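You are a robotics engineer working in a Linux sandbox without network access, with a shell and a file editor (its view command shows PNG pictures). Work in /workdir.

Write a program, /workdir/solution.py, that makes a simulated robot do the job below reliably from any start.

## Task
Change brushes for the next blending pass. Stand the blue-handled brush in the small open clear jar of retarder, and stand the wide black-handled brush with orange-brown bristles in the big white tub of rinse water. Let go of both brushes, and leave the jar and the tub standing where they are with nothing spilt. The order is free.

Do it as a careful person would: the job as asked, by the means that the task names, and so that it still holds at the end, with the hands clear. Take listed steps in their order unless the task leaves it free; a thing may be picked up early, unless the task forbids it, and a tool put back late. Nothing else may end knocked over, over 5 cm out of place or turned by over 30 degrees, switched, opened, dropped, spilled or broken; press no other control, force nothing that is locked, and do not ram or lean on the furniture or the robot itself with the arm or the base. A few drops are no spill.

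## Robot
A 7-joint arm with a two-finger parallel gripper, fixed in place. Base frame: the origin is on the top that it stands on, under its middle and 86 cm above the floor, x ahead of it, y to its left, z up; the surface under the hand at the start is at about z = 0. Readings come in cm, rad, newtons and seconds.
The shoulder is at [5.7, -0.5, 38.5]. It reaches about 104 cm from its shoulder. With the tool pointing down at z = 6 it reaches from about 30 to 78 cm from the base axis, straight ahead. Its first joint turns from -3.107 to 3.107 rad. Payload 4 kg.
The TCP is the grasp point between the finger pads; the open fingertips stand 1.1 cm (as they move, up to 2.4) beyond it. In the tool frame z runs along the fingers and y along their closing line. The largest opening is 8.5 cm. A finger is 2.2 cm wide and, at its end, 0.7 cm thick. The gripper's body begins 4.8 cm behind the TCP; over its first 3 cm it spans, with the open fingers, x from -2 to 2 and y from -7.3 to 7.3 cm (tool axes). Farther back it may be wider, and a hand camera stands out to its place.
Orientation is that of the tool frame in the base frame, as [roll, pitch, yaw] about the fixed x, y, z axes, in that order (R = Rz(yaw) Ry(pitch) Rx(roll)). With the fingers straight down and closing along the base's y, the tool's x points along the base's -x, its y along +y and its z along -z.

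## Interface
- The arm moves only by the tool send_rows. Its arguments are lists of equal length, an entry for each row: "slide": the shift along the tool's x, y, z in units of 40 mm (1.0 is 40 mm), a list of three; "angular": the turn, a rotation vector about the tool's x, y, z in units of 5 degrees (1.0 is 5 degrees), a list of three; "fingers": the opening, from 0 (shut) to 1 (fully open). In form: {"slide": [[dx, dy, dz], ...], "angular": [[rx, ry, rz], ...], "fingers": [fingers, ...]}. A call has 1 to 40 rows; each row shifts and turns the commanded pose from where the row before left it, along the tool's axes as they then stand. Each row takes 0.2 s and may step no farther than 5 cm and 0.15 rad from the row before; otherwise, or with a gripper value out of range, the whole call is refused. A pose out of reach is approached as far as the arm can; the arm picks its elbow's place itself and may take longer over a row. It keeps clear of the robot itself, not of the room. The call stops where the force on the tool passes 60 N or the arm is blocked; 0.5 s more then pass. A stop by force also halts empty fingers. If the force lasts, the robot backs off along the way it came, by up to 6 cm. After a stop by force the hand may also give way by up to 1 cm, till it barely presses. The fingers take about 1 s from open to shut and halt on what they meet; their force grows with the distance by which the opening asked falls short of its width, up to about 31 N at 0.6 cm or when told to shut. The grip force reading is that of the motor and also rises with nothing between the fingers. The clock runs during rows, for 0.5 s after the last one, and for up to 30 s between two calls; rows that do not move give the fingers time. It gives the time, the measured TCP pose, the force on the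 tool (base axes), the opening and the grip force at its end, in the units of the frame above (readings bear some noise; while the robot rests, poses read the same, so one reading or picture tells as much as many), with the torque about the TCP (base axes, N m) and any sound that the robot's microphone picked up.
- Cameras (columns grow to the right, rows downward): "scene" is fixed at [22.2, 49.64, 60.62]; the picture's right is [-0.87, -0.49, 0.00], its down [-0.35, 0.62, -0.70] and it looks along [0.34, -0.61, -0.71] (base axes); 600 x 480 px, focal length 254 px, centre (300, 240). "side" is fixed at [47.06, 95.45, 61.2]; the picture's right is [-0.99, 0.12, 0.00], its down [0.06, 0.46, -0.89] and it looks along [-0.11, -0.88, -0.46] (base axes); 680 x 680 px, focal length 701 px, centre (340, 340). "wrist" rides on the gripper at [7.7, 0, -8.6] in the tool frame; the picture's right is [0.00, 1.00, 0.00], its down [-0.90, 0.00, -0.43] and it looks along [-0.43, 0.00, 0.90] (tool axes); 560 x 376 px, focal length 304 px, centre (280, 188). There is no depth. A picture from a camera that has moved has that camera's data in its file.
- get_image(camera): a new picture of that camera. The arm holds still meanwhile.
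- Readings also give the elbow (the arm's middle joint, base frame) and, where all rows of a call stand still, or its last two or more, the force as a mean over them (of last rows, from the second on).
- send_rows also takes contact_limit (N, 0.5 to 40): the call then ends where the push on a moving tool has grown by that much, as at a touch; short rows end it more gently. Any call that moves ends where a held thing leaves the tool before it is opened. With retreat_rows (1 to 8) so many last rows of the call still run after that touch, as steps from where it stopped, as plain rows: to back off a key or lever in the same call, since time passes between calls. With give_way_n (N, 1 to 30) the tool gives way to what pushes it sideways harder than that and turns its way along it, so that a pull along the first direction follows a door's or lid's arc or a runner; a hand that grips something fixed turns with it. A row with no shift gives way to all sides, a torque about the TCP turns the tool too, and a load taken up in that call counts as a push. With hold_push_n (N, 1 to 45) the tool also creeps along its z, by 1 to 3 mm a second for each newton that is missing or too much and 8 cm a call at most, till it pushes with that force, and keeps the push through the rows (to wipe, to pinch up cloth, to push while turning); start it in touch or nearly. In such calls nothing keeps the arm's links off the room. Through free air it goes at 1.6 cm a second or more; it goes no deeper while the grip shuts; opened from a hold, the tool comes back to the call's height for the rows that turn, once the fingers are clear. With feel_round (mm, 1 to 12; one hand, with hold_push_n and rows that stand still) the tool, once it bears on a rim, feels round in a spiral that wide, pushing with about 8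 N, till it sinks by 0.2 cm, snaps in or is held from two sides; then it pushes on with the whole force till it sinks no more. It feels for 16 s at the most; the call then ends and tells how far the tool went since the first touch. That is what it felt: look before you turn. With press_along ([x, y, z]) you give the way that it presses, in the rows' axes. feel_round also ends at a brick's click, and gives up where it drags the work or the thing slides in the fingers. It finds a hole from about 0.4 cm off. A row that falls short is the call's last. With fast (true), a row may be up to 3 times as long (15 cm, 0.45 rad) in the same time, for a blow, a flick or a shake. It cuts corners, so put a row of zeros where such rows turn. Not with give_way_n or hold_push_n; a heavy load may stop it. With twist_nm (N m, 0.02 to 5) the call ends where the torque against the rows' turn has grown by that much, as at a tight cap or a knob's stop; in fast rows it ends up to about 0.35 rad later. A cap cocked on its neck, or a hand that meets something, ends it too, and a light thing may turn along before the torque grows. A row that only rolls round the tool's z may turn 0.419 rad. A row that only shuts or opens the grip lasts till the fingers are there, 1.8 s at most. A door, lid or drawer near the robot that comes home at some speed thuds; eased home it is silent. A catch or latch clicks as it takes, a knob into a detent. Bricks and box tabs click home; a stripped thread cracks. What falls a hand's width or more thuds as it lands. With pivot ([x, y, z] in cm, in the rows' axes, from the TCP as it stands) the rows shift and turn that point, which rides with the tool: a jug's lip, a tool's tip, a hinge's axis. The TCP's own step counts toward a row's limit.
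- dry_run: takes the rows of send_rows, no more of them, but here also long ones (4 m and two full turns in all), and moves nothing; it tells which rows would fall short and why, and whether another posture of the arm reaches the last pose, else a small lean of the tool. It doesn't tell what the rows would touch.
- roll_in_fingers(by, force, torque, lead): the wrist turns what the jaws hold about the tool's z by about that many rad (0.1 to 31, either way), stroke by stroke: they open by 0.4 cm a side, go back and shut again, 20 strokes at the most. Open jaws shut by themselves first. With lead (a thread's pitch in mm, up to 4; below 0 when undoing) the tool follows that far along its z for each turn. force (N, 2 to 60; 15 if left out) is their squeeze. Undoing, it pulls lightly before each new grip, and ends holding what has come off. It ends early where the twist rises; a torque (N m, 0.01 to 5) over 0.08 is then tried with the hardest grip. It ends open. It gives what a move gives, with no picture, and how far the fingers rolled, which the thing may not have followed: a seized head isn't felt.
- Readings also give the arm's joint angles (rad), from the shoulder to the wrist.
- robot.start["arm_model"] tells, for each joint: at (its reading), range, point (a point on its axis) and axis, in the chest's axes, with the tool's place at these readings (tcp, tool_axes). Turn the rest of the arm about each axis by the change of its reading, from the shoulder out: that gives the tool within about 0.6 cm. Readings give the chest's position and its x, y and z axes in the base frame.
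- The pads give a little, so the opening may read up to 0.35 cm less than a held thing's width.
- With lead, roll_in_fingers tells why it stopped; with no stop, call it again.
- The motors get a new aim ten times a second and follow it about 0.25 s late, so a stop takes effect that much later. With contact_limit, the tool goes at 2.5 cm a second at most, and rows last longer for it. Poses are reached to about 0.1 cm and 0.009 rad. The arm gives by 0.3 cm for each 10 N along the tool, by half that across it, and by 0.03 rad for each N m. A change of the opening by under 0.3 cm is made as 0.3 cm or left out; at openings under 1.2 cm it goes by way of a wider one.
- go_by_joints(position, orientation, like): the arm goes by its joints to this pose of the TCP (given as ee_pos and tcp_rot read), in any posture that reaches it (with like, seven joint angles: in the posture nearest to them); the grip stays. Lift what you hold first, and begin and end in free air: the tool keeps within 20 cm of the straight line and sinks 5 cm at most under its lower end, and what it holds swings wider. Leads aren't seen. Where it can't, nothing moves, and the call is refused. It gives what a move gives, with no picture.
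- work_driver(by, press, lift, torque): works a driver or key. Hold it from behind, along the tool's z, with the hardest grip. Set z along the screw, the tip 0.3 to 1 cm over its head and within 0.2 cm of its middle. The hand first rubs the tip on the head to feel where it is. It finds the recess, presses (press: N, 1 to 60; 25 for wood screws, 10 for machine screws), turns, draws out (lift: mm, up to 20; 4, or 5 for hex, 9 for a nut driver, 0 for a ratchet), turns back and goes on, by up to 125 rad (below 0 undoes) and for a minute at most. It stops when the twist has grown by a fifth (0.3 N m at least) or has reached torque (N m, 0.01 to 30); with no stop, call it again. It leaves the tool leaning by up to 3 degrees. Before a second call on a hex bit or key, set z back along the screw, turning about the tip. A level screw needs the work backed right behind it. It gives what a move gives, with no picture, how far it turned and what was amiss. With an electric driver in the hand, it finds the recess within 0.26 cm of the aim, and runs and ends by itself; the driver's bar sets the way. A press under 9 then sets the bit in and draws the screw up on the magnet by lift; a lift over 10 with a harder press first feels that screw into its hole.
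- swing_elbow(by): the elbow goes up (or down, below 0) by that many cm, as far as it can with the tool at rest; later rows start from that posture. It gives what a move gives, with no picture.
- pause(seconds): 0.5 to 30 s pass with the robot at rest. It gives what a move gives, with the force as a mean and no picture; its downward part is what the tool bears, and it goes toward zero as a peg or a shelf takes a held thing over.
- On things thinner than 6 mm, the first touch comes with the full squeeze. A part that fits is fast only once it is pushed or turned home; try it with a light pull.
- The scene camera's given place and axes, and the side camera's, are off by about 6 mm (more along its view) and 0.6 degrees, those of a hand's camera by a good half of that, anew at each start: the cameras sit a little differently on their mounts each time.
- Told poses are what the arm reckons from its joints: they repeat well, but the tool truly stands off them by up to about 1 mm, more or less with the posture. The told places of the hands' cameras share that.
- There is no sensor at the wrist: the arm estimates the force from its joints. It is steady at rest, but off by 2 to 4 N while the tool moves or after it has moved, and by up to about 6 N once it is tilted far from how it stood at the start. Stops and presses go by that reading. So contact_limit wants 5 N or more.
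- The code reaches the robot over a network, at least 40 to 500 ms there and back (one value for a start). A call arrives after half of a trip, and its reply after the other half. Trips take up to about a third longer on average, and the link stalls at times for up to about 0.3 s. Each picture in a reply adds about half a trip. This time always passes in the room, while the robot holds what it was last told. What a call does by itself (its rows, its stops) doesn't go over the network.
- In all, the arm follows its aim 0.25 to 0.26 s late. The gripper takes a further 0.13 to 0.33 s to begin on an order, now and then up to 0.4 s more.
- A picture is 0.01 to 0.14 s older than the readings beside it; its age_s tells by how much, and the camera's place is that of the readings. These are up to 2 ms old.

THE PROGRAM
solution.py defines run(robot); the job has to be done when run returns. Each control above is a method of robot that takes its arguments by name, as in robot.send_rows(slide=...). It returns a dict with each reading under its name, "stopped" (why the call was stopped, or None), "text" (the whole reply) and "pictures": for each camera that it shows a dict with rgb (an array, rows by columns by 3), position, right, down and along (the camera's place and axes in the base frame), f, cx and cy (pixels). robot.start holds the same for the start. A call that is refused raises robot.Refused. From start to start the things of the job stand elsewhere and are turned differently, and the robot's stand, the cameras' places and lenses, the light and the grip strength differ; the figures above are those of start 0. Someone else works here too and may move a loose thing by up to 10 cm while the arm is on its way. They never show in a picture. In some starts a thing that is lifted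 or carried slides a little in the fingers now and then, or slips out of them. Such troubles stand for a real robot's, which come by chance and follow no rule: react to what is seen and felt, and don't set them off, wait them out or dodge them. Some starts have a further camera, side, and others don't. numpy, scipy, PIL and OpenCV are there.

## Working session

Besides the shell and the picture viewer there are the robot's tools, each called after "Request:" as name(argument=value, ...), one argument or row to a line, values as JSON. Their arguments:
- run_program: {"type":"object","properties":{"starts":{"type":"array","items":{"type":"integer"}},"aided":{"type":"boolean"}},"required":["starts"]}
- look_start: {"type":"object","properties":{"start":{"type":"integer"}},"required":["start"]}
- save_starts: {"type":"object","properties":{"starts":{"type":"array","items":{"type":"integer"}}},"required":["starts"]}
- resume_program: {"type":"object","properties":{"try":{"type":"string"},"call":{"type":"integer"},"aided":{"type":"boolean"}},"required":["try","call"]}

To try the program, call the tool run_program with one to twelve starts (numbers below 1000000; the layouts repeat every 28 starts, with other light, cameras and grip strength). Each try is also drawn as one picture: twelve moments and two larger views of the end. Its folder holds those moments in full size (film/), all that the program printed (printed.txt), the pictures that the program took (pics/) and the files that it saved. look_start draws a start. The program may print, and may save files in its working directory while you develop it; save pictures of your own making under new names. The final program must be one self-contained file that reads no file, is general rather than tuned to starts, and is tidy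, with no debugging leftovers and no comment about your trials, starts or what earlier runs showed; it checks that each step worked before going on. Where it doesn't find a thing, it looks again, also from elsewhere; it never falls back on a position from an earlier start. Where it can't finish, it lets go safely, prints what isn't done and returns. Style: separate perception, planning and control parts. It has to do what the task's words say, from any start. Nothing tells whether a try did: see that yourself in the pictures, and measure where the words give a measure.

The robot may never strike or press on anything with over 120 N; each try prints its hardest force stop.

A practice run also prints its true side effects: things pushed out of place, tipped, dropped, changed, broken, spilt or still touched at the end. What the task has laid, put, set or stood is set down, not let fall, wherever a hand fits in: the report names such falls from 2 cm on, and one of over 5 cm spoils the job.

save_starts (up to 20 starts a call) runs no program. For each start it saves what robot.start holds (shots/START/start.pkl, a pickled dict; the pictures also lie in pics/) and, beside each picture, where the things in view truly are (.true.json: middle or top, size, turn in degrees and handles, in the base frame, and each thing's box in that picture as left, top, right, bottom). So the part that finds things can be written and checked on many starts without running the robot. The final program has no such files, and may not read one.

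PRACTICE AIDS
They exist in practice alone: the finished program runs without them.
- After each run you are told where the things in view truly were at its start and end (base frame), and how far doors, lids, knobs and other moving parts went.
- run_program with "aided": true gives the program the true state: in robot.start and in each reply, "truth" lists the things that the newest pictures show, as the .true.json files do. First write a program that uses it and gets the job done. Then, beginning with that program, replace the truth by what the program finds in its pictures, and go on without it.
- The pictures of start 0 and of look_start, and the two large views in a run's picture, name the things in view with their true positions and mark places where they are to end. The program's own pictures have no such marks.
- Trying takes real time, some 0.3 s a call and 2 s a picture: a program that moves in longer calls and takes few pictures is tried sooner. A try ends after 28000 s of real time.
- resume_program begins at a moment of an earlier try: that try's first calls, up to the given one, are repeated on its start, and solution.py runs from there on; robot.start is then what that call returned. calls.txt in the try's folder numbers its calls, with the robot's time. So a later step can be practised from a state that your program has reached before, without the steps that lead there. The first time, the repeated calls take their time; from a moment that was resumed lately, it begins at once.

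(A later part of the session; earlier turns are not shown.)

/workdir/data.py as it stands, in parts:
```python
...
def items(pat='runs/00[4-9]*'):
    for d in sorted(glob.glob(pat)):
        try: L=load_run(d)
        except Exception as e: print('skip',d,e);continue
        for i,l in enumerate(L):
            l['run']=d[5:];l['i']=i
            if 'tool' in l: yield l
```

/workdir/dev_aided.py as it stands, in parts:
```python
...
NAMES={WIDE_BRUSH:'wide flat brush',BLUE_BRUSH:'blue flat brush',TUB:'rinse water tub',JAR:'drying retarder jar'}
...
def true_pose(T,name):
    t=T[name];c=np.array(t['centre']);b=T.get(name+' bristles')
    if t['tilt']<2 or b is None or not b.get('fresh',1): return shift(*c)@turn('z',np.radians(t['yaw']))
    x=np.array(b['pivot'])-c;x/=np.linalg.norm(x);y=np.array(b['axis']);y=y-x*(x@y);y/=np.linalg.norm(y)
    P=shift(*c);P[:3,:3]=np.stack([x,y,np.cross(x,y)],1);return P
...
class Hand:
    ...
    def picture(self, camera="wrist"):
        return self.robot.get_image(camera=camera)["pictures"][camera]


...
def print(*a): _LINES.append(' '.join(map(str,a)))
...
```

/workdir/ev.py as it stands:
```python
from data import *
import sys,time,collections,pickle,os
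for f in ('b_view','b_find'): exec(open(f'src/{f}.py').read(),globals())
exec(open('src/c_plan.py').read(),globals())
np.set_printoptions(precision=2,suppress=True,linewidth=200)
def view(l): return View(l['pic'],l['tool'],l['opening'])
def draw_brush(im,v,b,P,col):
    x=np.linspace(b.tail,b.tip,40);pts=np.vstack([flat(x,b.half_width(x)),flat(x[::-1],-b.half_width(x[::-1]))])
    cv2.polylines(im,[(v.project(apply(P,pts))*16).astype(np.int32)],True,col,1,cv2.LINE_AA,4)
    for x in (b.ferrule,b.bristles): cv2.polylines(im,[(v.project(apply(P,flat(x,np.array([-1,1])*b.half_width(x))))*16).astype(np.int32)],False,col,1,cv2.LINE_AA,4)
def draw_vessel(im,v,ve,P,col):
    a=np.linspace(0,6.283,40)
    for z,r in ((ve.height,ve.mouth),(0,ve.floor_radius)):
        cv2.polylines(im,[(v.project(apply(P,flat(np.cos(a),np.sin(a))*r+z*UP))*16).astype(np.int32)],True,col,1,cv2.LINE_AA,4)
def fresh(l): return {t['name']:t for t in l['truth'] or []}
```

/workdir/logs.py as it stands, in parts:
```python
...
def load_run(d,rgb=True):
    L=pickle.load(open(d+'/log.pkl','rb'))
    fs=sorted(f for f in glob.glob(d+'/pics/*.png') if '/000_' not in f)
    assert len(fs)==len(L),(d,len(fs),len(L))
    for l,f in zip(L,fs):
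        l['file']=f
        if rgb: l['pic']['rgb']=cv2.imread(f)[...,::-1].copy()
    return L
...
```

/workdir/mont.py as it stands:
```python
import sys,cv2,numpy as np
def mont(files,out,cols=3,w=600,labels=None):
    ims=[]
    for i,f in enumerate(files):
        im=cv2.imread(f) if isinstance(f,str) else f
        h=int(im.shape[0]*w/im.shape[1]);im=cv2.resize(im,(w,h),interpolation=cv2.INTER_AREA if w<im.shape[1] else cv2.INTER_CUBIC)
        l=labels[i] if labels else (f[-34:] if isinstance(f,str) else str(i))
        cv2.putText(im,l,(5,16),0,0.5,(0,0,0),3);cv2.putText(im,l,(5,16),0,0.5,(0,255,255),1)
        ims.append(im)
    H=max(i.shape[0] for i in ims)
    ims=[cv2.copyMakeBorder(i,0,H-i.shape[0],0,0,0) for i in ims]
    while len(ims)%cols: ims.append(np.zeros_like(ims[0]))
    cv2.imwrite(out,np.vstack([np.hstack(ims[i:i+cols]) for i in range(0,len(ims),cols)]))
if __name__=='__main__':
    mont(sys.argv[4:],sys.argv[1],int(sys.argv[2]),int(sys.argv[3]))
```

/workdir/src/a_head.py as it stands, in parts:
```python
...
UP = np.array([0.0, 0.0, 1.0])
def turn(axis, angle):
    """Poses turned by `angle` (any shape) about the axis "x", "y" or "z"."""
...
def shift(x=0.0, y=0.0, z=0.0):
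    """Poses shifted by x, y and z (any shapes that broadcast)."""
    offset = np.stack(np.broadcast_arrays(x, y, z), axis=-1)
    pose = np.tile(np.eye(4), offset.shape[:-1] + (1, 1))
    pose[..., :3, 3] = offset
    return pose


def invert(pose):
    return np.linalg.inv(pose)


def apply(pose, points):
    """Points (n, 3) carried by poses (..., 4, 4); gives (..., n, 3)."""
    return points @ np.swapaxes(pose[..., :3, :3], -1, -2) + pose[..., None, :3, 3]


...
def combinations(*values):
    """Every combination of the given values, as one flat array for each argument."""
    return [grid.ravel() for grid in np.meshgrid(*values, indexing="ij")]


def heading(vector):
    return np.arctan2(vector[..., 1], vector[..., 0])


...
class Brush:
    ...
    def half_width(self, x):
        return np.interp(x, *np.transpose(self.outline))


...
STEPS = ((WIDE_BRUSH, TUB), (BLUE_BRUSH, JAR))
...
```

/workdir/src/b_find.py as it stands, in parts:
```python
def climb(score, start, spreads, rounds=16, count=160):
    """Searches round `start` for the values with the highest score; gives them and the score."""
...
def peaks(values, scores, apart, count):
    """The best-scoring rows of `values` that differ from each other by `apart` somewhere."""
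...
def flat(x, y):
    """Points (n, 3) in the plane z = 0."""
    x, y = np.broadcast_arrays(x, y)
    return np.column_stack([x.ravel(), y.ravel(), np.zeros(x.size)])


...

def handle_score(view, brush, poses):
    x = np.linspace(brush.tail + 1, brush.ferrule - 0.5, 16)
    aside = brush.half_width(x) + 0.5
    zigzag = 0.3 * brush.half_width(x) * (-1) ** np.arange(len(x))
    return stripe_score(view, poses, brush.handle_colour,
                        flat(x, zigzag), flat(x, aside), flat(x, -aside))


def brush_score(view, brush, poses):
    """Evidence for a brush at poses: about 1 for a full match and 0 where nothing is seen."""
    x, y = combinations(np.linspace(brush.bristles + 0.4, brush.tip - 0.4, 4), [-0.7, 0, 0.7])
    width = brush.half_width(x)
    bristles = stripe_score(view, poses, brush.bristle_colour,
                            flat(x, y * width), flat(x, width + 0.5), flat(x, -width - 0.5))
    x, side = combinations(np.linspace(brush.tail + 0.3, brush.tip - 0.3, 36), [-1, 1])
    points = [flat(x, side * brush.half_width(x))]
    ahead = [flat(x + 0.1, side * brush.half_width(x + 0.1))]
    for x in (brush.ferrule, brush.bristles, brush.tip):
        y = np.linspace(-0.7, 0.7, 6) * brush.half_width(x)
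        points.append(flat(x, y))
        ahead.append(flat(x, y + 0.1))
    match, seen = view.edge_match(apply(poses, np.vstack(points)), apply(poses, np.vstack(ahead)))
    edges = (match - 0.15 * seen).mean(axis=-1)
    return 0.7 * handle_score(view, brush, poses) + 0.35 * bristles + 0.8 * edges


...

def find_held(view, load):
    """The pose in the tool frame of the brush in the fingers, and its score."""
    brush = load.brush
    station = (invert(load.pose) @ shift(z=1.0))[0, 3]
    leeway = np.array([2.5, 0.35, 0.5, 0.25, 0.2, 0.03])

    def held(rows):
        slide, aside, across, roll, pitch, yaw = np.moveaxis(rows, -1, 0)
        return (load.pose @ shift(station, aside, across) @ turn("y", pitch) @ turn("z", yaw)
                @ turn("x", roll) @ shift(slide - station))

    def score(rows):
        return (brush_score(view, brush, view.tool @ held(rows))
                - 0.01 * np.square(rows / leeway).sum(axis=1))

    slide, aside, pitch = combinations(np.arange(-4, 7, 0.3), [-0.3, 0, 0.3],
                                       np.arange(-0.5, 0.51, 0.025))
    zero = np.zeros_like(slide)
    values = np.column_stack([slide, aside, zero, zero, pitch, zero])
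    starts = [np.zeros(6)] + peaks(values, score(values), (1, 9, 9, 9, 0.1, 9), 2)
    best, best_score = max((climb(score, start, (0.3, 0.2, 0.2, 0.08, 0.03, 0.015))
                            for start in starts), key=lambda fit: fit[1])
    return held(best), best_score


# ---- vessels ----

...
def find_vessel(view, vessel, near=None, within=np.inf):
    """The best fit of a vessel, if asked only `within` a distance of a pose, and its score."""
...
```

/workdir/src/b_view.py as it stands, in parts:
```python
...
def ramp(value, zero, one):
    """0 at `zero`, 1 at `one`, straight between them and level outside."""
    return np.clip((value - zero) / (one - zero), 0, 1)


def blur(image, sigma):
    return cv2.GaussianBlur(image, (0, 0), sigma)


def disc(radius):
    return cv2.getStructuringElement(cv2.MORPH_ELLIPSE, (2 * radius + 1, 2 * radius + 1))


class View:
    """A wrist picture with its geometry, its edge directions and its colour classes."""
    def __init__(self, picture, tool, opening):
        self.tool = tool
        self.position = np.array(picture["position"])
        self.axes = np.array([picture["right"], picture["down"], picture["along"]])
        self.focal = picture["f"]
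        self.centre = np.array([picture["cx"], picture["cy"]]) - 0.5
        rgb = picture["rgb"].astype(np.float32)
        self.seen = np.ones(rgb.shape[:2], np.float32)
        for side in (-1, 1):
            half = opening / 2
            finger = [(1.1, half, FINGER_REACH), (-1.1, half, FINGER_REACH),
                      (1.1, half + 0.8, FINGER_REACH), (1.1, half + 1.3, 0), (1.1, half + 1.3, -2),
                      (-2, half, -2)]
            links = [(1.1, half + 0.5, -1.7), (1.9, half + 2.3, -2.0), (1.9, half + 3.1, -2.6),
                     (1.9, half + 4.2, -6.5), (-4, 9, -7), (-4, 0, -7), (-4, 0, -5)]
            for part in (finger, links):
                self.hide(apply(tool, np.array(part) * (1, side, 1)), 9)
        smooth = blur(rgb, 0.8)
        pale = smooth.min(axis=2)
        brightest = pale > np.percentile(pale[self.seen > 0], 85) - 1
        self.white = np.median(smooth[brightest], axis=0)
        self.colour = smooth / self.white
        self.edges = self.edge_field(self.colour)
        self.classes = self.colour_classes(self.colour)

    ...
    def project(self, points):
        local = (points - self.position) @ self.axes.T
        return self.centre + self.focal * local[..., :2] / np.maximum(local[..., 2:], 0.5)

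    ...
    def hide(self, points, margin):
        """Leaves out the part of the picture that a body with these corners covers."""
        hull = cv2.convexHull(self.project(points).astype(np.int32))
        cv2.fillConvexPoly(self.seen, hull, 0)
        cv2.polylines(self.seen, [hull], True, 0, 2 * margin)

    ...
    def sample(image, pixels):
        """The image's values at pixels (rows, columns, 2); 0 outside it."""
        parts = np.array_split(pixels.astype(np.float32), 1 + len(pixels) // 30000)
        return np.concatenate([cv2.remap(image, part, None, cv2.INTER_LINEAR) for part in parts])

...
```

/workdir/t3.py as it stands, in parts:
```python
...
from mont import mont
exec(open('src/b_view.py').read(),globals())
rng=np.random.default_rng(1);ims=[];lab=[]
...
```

View /workdir/v/a.png

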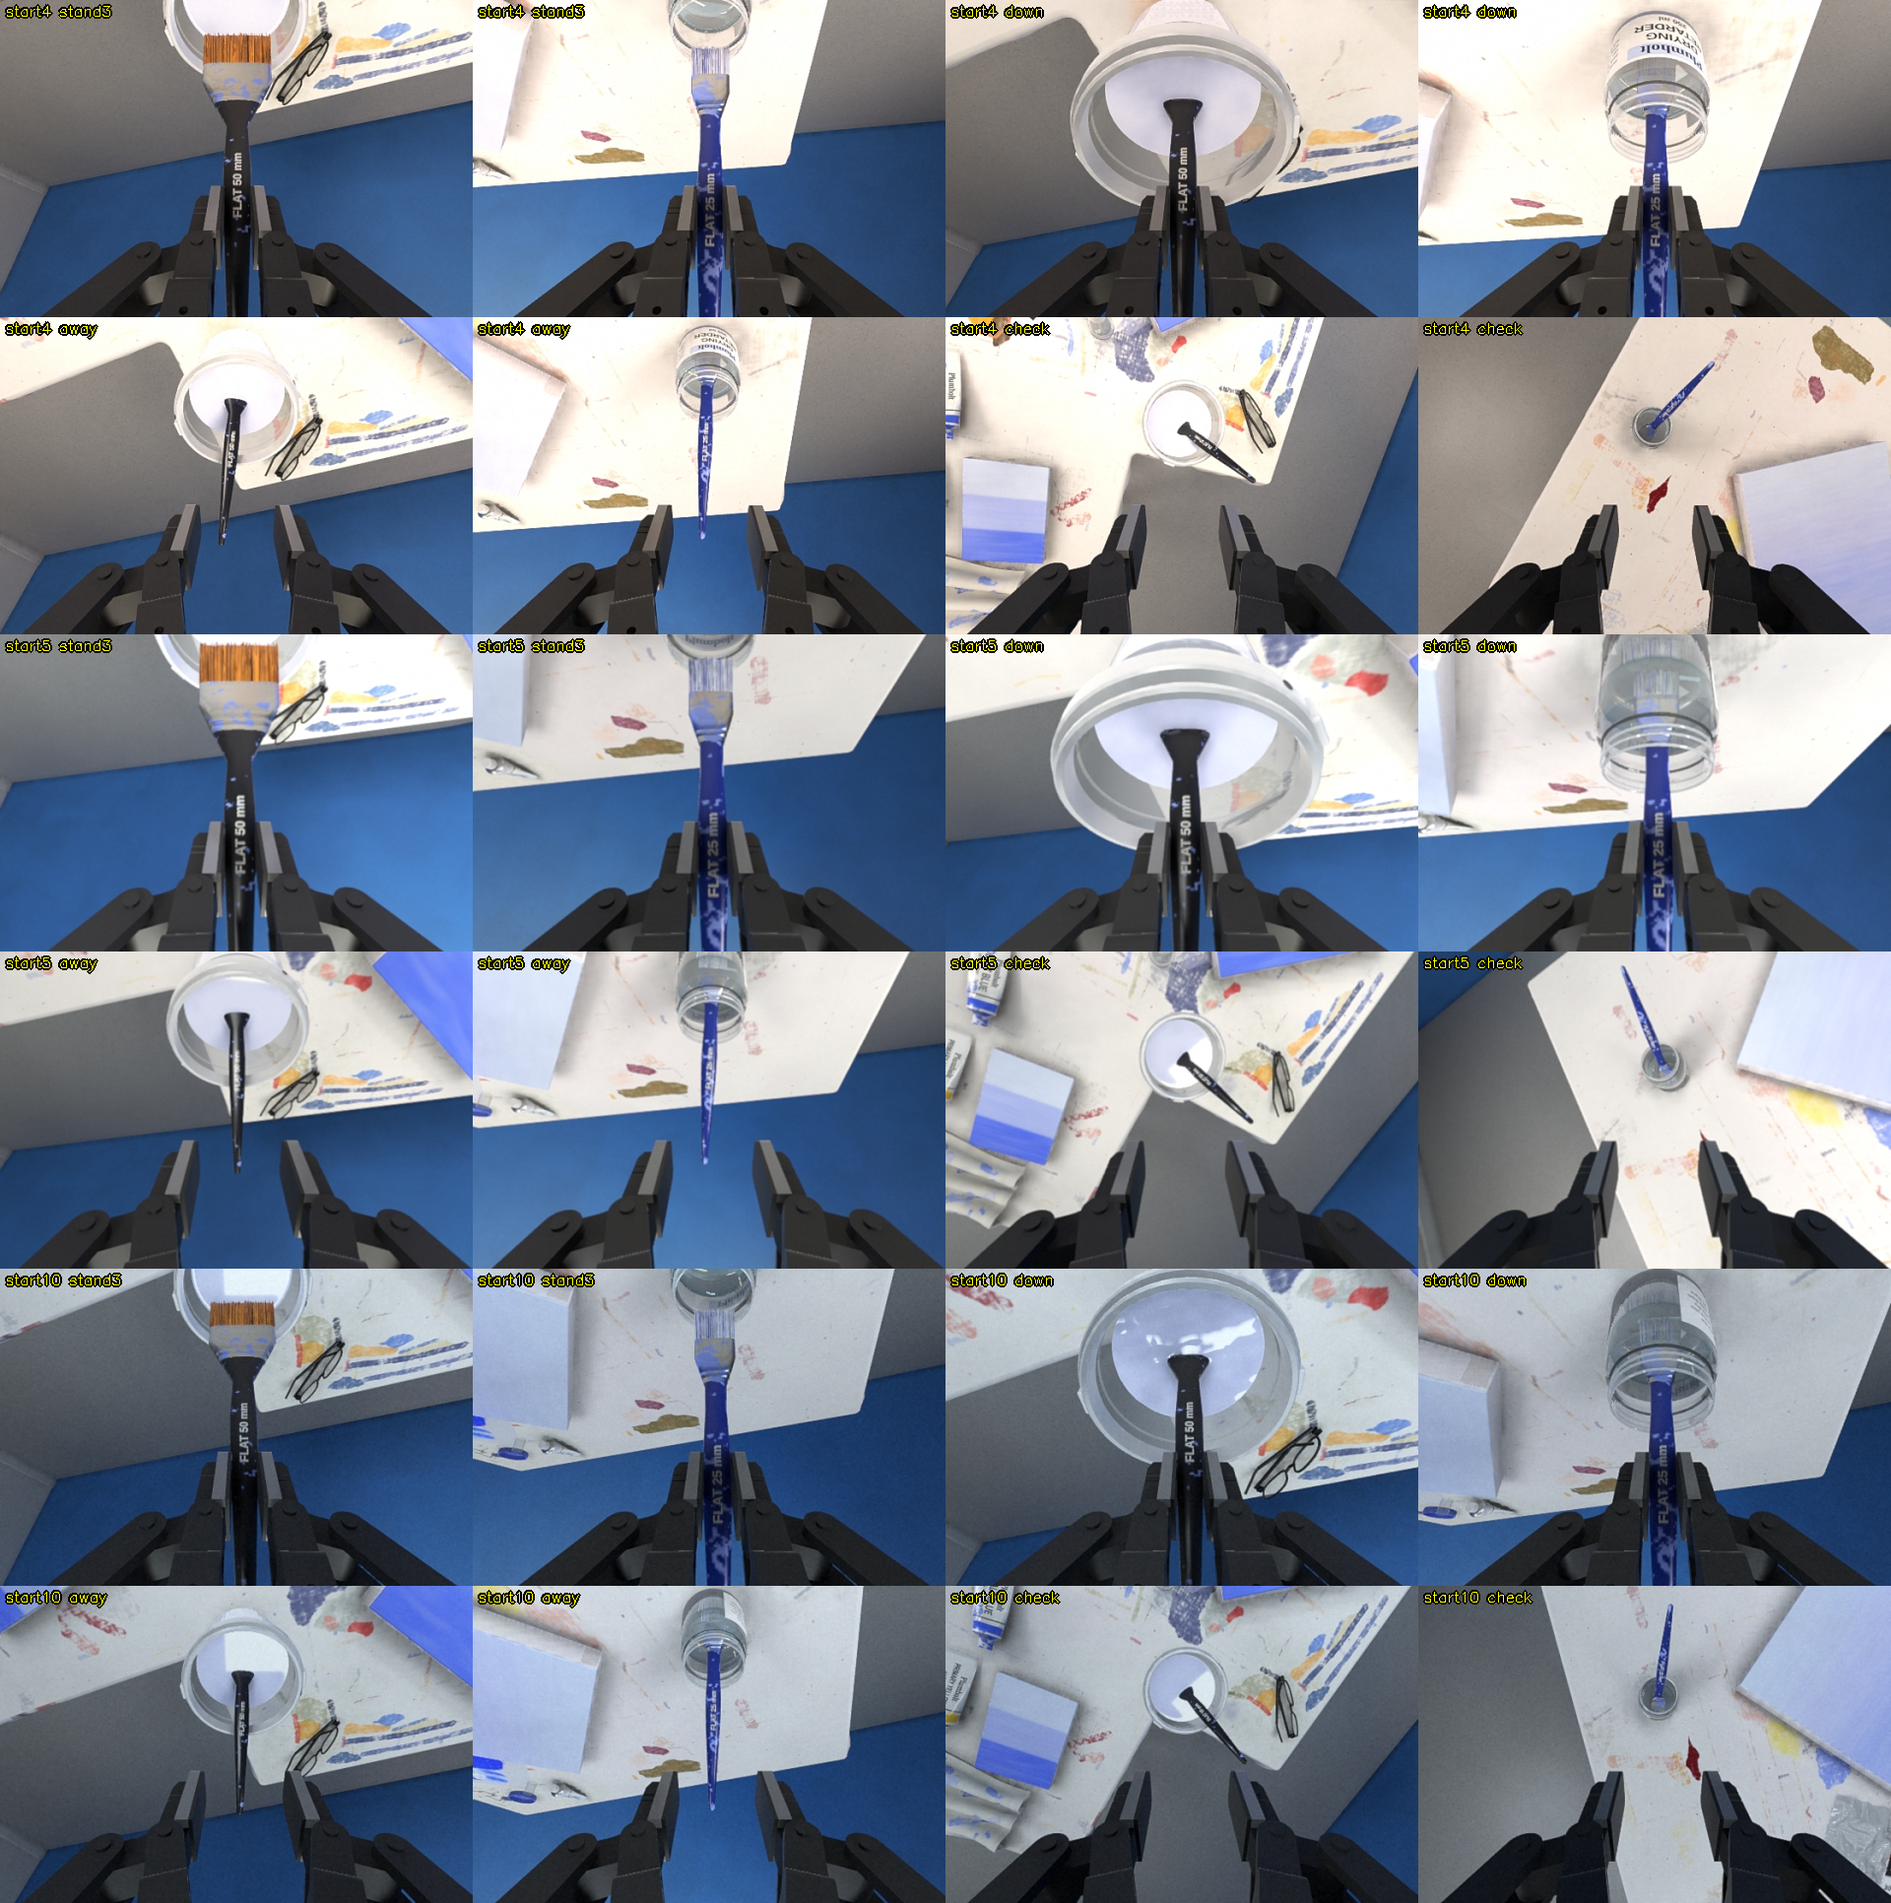

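```bash
cd /workdir && python3 - <<'E'
s=open('src/b_find.py').read()
a=s.index("def find_held");b=s.index("# ---- vessels ----")
s=s[:a]+'''class GripWatch:
    """Follows a brush in the fingers against a picture taken while it still lay there."""

    def __init__(self, view, brush, place):
        self.brush = brush
        expected = self.centred(invert(view.tool) @ place)

        def placed(rows):
            along, aside, yaw = rows.T
            return expected @ shift(along, aside) @ turn("z", yaw)

        def score(rows):
            doubt = np.square(rows / (1.5, 0.6, 0.02)).sum(axis=1)
            return brush_score(view, brush, view.tool @ placed(rows)) - 0.02 * np.sqrt(doubt)

        rows = np.column_stack(combinations(np.arange(-5, 5, 0.1), np.arange(-0.7, 0.71, 0.05),
                                            [-0.015, 0, 0.015]))
        best, self.score = climb(score, rows[score(rows).argmax()], (0.08, 0.04, 0.008), 8)
        self.pictured = placed(best[None])[0]       # bears the camera's mounting error
        self.first = expected @ shift(best[0])
        self.pinch = (invert(self.first) @ shift(z=1.0))[0, 3]
        self.slip = np.zeros(3)
        x, share = combinations(np.arange(self.pinch - 3, brush.ferrule - 0.2, 0.12),
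                                np.linspace(-0.5, 0.5, 5))
        self.spots = flat(x, share * brush.half_width(x)) + 0.5 * UP
        self.marks = self.handle_marks(view, self.pictured[None])

    @staticmethod
    def centred(pose):
        """The pose in the tool frame that a brush takes when the pads close on its handle."""
        x_axis = pose[:3, 0] * (1, 0, 1) / np.hypot(pose[0, 0], pose[2, 0])
        y_axis = np.array([0, np.sign(pose[1, 1]), 0])
        centred = shift(pose[0, 3], 0, pose[2, 3])
        centred[:3, :3] = np.column_stack([x_axis, y_axis, np.cross(x_axis, y_axis)])
        return centred

    def handle_marks(self, view, poses):
        """Changes of brightness along the handle, which its print and paint specks make."""
        pixels = view.project(apply(view.tool @ poses, self.spots))
        light, seen = view.sample(view.light, pixels), view.sample(view.seen, pixels)
        return (light[:, 5:] - light[:, :-5]) * seen[:, 5:] * seen[:, :-5]

    def slipped(self, rows):
        slide, pitch, across = np.moveaxis(rows, -1, 0)
        return shift(self.pinch, 0, across) @ turn("y", pitch) @ shift(slide - self.pinch)

    @property
    def pose(self):
        return self.first @ self.slipped(self.slip)

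    def update(self, view):
        """Measures how far the brush has slid and swivelled between the pads."""
        def score(rows):
            poses = self.pictured @ self.slipped(rows)
            marks = self.handle_marks(view, poses)
            alike = marks @ self.marks[0] / (np.linalg.norm(marks, axis=1)
                                             * np.linalg.norm(self.marks) + 1e-6)
            change = np.linalg.norm((rows - self.slip) / (1.5, 0.15, 0.15), axis=1)
            return brush_score(view, self.brush, view.tool @ poses) + 0.5 * alike - 0.03 * change

        rows = self.slip + np.column_stack(combinations(
            np.arange(-2, 4, 0.1), np.arange(-0.45, 0.46, 0.015), [0]))
        starts = peaks(rows, score(rows), (0.4, 0.06, 1), 3)
        self.slip, self.score = max((climb(score, start, (0.08, 0.01, 0.05), 8, 60)
                                     for start in starts), key=lambda fit: fit[1])

    def cover(self, view):
        """Leaves the brush out of a picture."""
        brush, pose = self.brush, view.tool @ self.pictured @ self.slipped(self.slip)
        for ends in ((self.pinch - 2, brush.ferrule - 2), (brush.ferrule - 2, brush.tip)):
            x, side = combinations(np.linspace(*ends, 5), [-1, 1])
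            view.hide(apply(pose, flat(x, side * brush.half_width(x))), 6)


'''+s[b:]
s=s.replace('''    for x in (brush.ferrule, brush.bristles, brush.tip):
        y = np.linspace(-0.7, 0.7, 6) * brush.half_width(x)
        points.append(flat(x, y))
        ahead.append(flat(x, y + 0.1))
''','''    for x, z in ((brush.ferrule, 0.4), (brush.bristles, 0.4), (brush.tip - 0.15, 0.0)):
        y = np.linspace(-0.7, 0.7, 6) * brush.half_width(x)
        points.append(flat(x, y) + z * UP)
        ahead.append(flat(x, y + 0.1) + z * UP)
''')
open('src/b_find.py','w').write(s)
s=open('src/b_view.py').read()
s=s.replace("        self.edges = self.edge_field","        self.light = blur(self.colour.mean(axis=2), 1.0)\n        self.edges = self.edge_field")
open('src/b_view.py','w').write(s)
E
cat > e3.py <<'E'
from ev import *
from multiprocessing import Pool
cv2.setNumThreads(1)
L=[l for l in items(sys.argv[1] if len(sys.argv)>1 else 'runs/00[4-9]*') if l['tag'] in ('lifted','lay','stand1','stand2','stand3') and l['load']]
S=[]
for l in L:
    if l['tag']=='lifted': S.append([l])
    else: S[-1].append(l)
def tp(l,b):
    T=fresh(l)
    if NAMES[b] not in T or NAMES[b]+' bristles' not in T or T[NAMES[b]]['centre'][2]<3: return None
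    Q=true_pose(T,NAMES[b])
    return Q@turn('x',np.pi) if (invert(l['tool'])@Q)[:3,1]@l['load'][1][:3,1]<0 else Q
def f(k):
    l=S[k][0];b=[b for b,_ in STEPS if b.name==l['load'][0]][0];Q=tp(l,b);out=[]
    if Q is None: return []
    w=GripWatch(view(l),b,Q)
    for l in S[k]:
        v=view(l);t=time.time()
        if l['tag']!='lifted': w.update(v)
        t=time.time()-t;Q=tp(l,b)
        if Q is None: continue
        D=invert(Q@shift(b.tip))@v.tool@w.pose@shift(b.tip)
        e=np.r_[D[:3,3],Rotation.from_matrix(D[:3,:3]).as_rotvec(degrees=True)]
        out.append(dict(run=l['run'],i=l['i'],tag=l['tag'],b=b.name,P=w.pictured@w.slipped(w.slip),Q=Q,s=w.score,t=t,e=e-(out[0]['e'] if out else 0),slip=w.slip))
    return out
if __name__=='__main__':
  with Pool(2) as p: R=sum(p.map(f,range(len(S)),1),[])
  pickle.dump(R,open('v/e3.pkl','wb'))
  print('time',np.mean([r['t'] for r in R]),np.max([r['t'] for r in R]))
  for b,_ in STEPS:
    for tag in ('lifted','lay','stand1','stand2','stand3'):
        G=[r for r in R if r['b']==b.name and r['tag']==tag]
        print(b.name,tag,len(G),'score',np.percentile([r['s'] for r in G],[0,5,50,100]),'sd',np.std([r['e'] for r in G],0),'mean',np.mean([r['e'] for r in G],0))
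        for r in G:
            if np.abs(r['e'][:3]).max()>.7 or abs(r['slip'][0])>.6: print('     ',r['run'],r['i'],'s %.2f'%r['s'],r['e'],r['slip'])
E
OMP_NUM_THREADS=1 timeout 570 python3 e3.py | head -70
```

```text
time 0.11155565018239229 0.21776700019836426
wide brush lifted 31 score [0.52 0.54 0.71 0.81] sd [0.38 0.12 0.   0.54 0.   0.51] mean [ 0.07  0.04  0.   -0.1  -0.    0.18]
      004_start0 18 s 0.64 [ 0.89  0.06  0.    0.06 -0.    0.56] [0. 0. 0.]
      005_start13 10 s 0.77 [-0.86  0.12  0.    0.03 -0.    0.58] [0. 0. 0.]
wide brush lay 11 score [0.04 0.19 0.53 1.11] sd [0.12 0.06 0.15 0.24 0.7  0.29] mean [-0.01  0.   -0.01 -0.06  0.08  0.11]
wide brush stand1 18 score [0.64 0.76 1.03 1.28] sd [0.06 0.11 0.13 0.35 0.56 0.36] mean [ 0.04 -0.04  0.05 -0.02 -0.16 -0.13]
      005_start1 42 s 0.90 [ 0.13 -0.06  0.15 -0.01 -0.74  0.08] [ 1.07  0.1  -0.03]
      006_start10 39 s 0.64 [ 0.09 -0.05  0.08  0.52 -0.86  0.06] [ 2.04  0.21 -0.05]
      006_start4 15 s 1.27 [-0.04 -0.02 -0.12 -0.4   0.74  0.09] [0.74 0.14 0.06]
wide brush stand2 18 score [0.61 0.7  1.05 1.31] sd [0.14 0.14 0.16 0.35 0.74 0.48] mean [ 0.02 -0.05  0.05 -0.07 -0.18 -0.18]
      005_start1 43 s 0.85 [ 0.13 -0.13  0.11 -0.02 -0.48  0.29] [ 1.06  0.1  -0.04]
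      006_start10 40 s 0.61 [ 0.12  0.02  0.14  0.46 -1.    0.21] [ 2.1   0.21 -0.05]
      006_start4 16 s 1.23 [-0.04 -0.11 -0.15 -0.36  1.19 -0.27] [0.67 0.15 0.06]
wide brush stand3 17 score [0.66 0.68 0.98 1.27] sd [0.08 0.13 0.12 0.39 0.5  0.43] mean [ 0.04 -0.05  0.02 -0.03 -0.1  -0.14]
      005_start1 44 s 0.85 [ 0.18 -0.07  0.01 -0.02 -0.17 -0.03] [ 1.07  0.1  -0.03]
      006_start10 41 s 0.69 [ 0.12  0.   -0.01  0.45 -0.61 -0.05] [ 2.12  0.2  -0.05]
      006_start12 13 s 0.89 [-0.   -0.09 -0.01 -0.15 -0.02 -0.56] [0.66 0.   0.  ]
      006_start4 17 s 1.15 [-0.02 -0.07 -0.08 -0.76  0.5   0.25] [0.7  0.14 0.06]
blue brush lifted 29 score [0.39 0.57 0.7  0.77] sd [0.36 0.11 0.   0.48 0.   0.52] mean [-0.   -0.   -0.    0.01  0.   -0.05]
      004_start0 32 s 0.39 [ 0.91 -0.04 -0.    0.23  0.   -0.2 ] [0. 0. 0.]
      005_start13 24 s 0.70 [-0.76  0.05 -0.   -0.36  0.    0.43] [0. 0. 0.]
blue brush lay 10 score [0.69 0.76 0.97 1.15] sd [0.08 0.1  0.15 0.35 0.38 0.41] mean [ 0.01  0.01  0.03 -0.06 -0.08  0.22]
blue brush stand1 17 score [0.75 0.75 0.99 1.17] sd [0.08 0.1  0.22 0.22 1.04 0.24] mean [ 0.05 -0.01  0.01  0.   -0.16  0.03]
      006_start6 54 s 1.11 [ 0.21  0.07 -0.11  0.13  0.73  0.13] [0.97 0.07 0.04]
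blue brush stand2 17 score [0.59 0.74 0.94 1.07] sd [0.09 0.13 0.2  0.27 0.89 0.33] mean [ 0.05  0.01 -0.06  0.07  0.23  0.04]
      006_start6 55 s 1.06 [ 0.19  0.1  -0.1  -0.01  0.66  0.39] [0.99 0.07 0.04]
blue brush stand3 16 score [0.72 0.82 1.01 1.16] sd [0.1  0.13 0.2  0.33 0.93 0.42] mean [ 0.05  0.01  0.04  0.12 -0.17  0.07]
      006_start6 56 s 1.13 [0.16 0.12 0.01 0.13 0.01 0.25] [0.98 0.06 0.04]
```

```bash
cd /workdir && cat >> src/b_find.py <<'E'
def standing_score(view, brush, vessel, place):
    """Evidence that the brush stands in the vessel at `place`, leaning whichever way."""
    depth = vessel.height - vessel.floor

    def score(rows):
        x, y, toward, lean = rows.T
        foot = place @ shift(x, y, vessel.floor) @ turn("z", toward)
        poses = foot @ turn("y", lean + np.pi / 2) @ shift(-brush.tip)
        eye = apply(invert(poses), view.position[None])[:, 0]
        poses = poses @ turn("x", np.arctan2(-eye[:, 1], eye[:, 2]))
        at_rim = np.hypot(x + depth * np.tan(lean) * np.cos(toward),
                          y + depth * np.tan(lean) * np.sin(toward))
        outside = (np.maximum(at_rim - vessel.mouth, 0)
                   + np.maximum(np.hypot(x, y) - vessel.floor_radius, 0))
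        return handle_score(view, brush, poses, brush.tip - depth) - outside

    steps = np.linspace(-0.8, 0.8, 7) * vessel.floor_radius
    rows = np.column_stack(combinations(steps, steps, np.radians(np.arange(0, 360, 8)),
                                        np.radians(np.arange(3, 40, 4))))
    return climb(score, rows[score(rows).argmax()], (0.4, 0.4, 0.08, 0.04), 8)[1]


# ---- the table ----

class TableMap:
    """What pictures from above show of the table, on a grid of 1 cm round the robot."""
    REACH = 110

    def __init__(self):
        steps = np.arange(-self.REACH, self.REACH + 1.0)
        self.points = flat(*np.meshgrid(steps, steps)).reshape(len(steps), len(steps), 3)
        self.looks = np.zeros(self.points.shape[:2], np.float32)
        self.dark = np.zeros_like(self.looks)
        self.marked = np.zeros_like(self.looks)

    def add(self, view):
        red, green, blue = np.moveaxis(view.colour, 2, 0)
        tinted = ramp(np.abs(blue - red) + np.abs(red - green), 0.07, 0.2)
        rough = ramp(blur(np.abs(view.light - blur(view.light, 4)), 2), 0.012, 0.04)
        dim = ramp(view.light, 0.8, 0.6)
        pixels = view.project(self.points)
        seen = view.sample(view.seen, pixels) > 0.9
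        self.looks += seen
        self.dark += seen * view.sample(dim * (1 - tinted), pixels)
        self.marked += seen * view.sample(blur(np.maximum(np.maximum(tinted, rough), dim), 2), pixels)

    def read(self, grid, points):
        return View.sample(grid, points[..., :2] + self.REACH)

    def inland(self):
        """Each cell's distance from the floor and from what hasn't been seen."""
        void = (self.looks == 0) | (self.dark > 0.4 * self.looks)
        void = cv2.morphologyEx(void.astype(np.uint8), cv2.MORPH_OPEN, disc(5))
        return cv2.distanceTransform(1 - void, cv2.DIST_L2, 5)

    def crowding(self, brush, spots):
        """A cost for laying a brush at spots: low on plain cloth far from the table's edge."""
        x = np.linspace(brush.tail, brush.tip, 8)
        points = apply(spots, flat(x, 0))
        marked = np.where(self.looks > 0, self.marked / np.maximum(self.looks, 1), 0.5)
        clutter = self.read(blur(marked.astype(np.float32), 2.0), points)
        inland = self.read(self.inland(), points).min(axis=1)
        costs = 8 * clutter.mean(axis=1) + 8 * clutter.max(axis=1) ** 2 + 5 * ramp(inland, 14, 3)
        return np.where((inland > 3) & (clutter.max(axis=1) < 0.7), costs, np.inf)


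E
python3 - <<'E'
s=open('/workdir/src/b_find.py').read()
s=s.replace('''def handle_score(view, brush, poses):
    x = np.linspace(brush.tail + 1, brush.ferrule - 0.5, 16)''','''def handle_score(view, brush, poses, until=np.inf):
    x = np.linspace(brush.tail + 1, min(brush.ferrule - 0.5, until), 16)''')
open('/workdir/src/b_find.py','w').write(s)
E
cat > t7.py <<'E'
from ev import *
from mont import mont
ims=[];lab=[]
for d in sorted(glob.glob('runs/00[56]*'))[::2][:8]:
    L=load_run(d);M=TableMap()
    for l in L:
        if l['tag']!='survey': break
        M.add(view(l))
    m=M.marked/np.maximum(M.looks,1);inl=M.inland()
    im=np.dstack([1-m,1-m,1-m*.3])*255;im[M.looks==0]=(80,0,0);im[inl==0]*=.4;im[(inl>2.5)&(inl<3.5)]=(0,200,0)
    ims.append(im.astype(np.uint8)[::-1,70:]);lab.append(d[9:])
mont(ims,'v/a.png',4,450,lab)
A=[];B=[]
for l in items():
    if l['tag'] in('check','vessel'):
        v=view(l)
        for b,ve in STEPS:
            Q=true_pose(l['all'],NAMES[ve]) if NAMES[ve] in l['all'] else None
            if Q is not None and np.linalg.norm(Q[:2,3]-v.position[:2])<35:
                P,s=find_vessel(v,ve,Q,8);(A if l['tag']=='check' else B).append(standing_score(v,b,ve,P))
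print(np.sort(A),np.sort(B))
for k,(b,ve) in enumerate(STEPS):
  E=[]
  for l in items():
    if l['tag']=='down' and l['load'][0]==b.name:
        v=view(l);Q=true_pose(l['all'],NAMES[ve]);P,s=find_vessel(v,ve,Q,14);E.append([s,*(turn('z',-heading(Q[:3,3]-v.position))[:3,:3]@(P-Q)[:3,3])[:2]])
  print(ve.name,np.array(E).T)
E
python3 t7.py
```

```text
[0.58 0.7  0.7  0.7  0.7  0.7  0.7  0.7  0.7  0.7  0.7  0.7  0.7  0.7  0.7  0.7  0.7  0.7  0.7  0.7  0.7  0.7  0.7  0.7  0.7  0.7  0.7  0.7  0.7  0.7  0.7  0.7  0.7  0.7  0.7 ] [-0.23 -0.23 -0.23 -0.23 -0.23 -0.23 -0.23 -0.22 -0.22 -0.21 -0.21 -0.21 -0.21 -0.21 -0.21 -0.21 -0.21 -0.2  -0.1  -0.09 -0.07 -0.06 -0.06 -0.06 -0.05 -0.04 -0.03 -0.03 -0.02 -0.01 -0.01 -0.01 -0.01
  0.02  0.02  0.05]
rinse tub [[ 0.49  0.57  0.48  0.48  0.52  0.38  0.56  0.66  0.64  0.51  0.55  0.5   0.45  0.6   0.52  0.45  0.48  0.46]
 [-0.29  0.03  0.51  1.07  0.07  0.27 -0.07 -0.14  0.24  0.14  0.57 -0.14  0.48  0.62  0.27 -0.09  0.09  0.71]
 [ 0.12  0.21  0.4   0.09 -0.19  0.06  0.01  0.28  0.21  0.28  0.2   0.11  0.35  0.19  0.12 -0.08  0.23  0.27]]
retarder jar [[ 0.51  0.49  0.58  0.4   0.52  0.52  0.39  0.49  0.49  0.56  0.56  0.64  0.61  0.41  0.72  0.6   0.51]
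 [-1.08 -1.    0.87  0.84 -0.4  -0.6   0.92 -0.55 -0.65 -0.53 -0.49 -0.37  0.41 -0.49 -0.51 -0.26  0.26]
 [ 0.11  0.28  0.35 -0.16 -0.41  0.03  0.18  0.49  0.24  0.2   0.15  0.08  0.09 -0.02  0.05  0.19 -0.03]]
```

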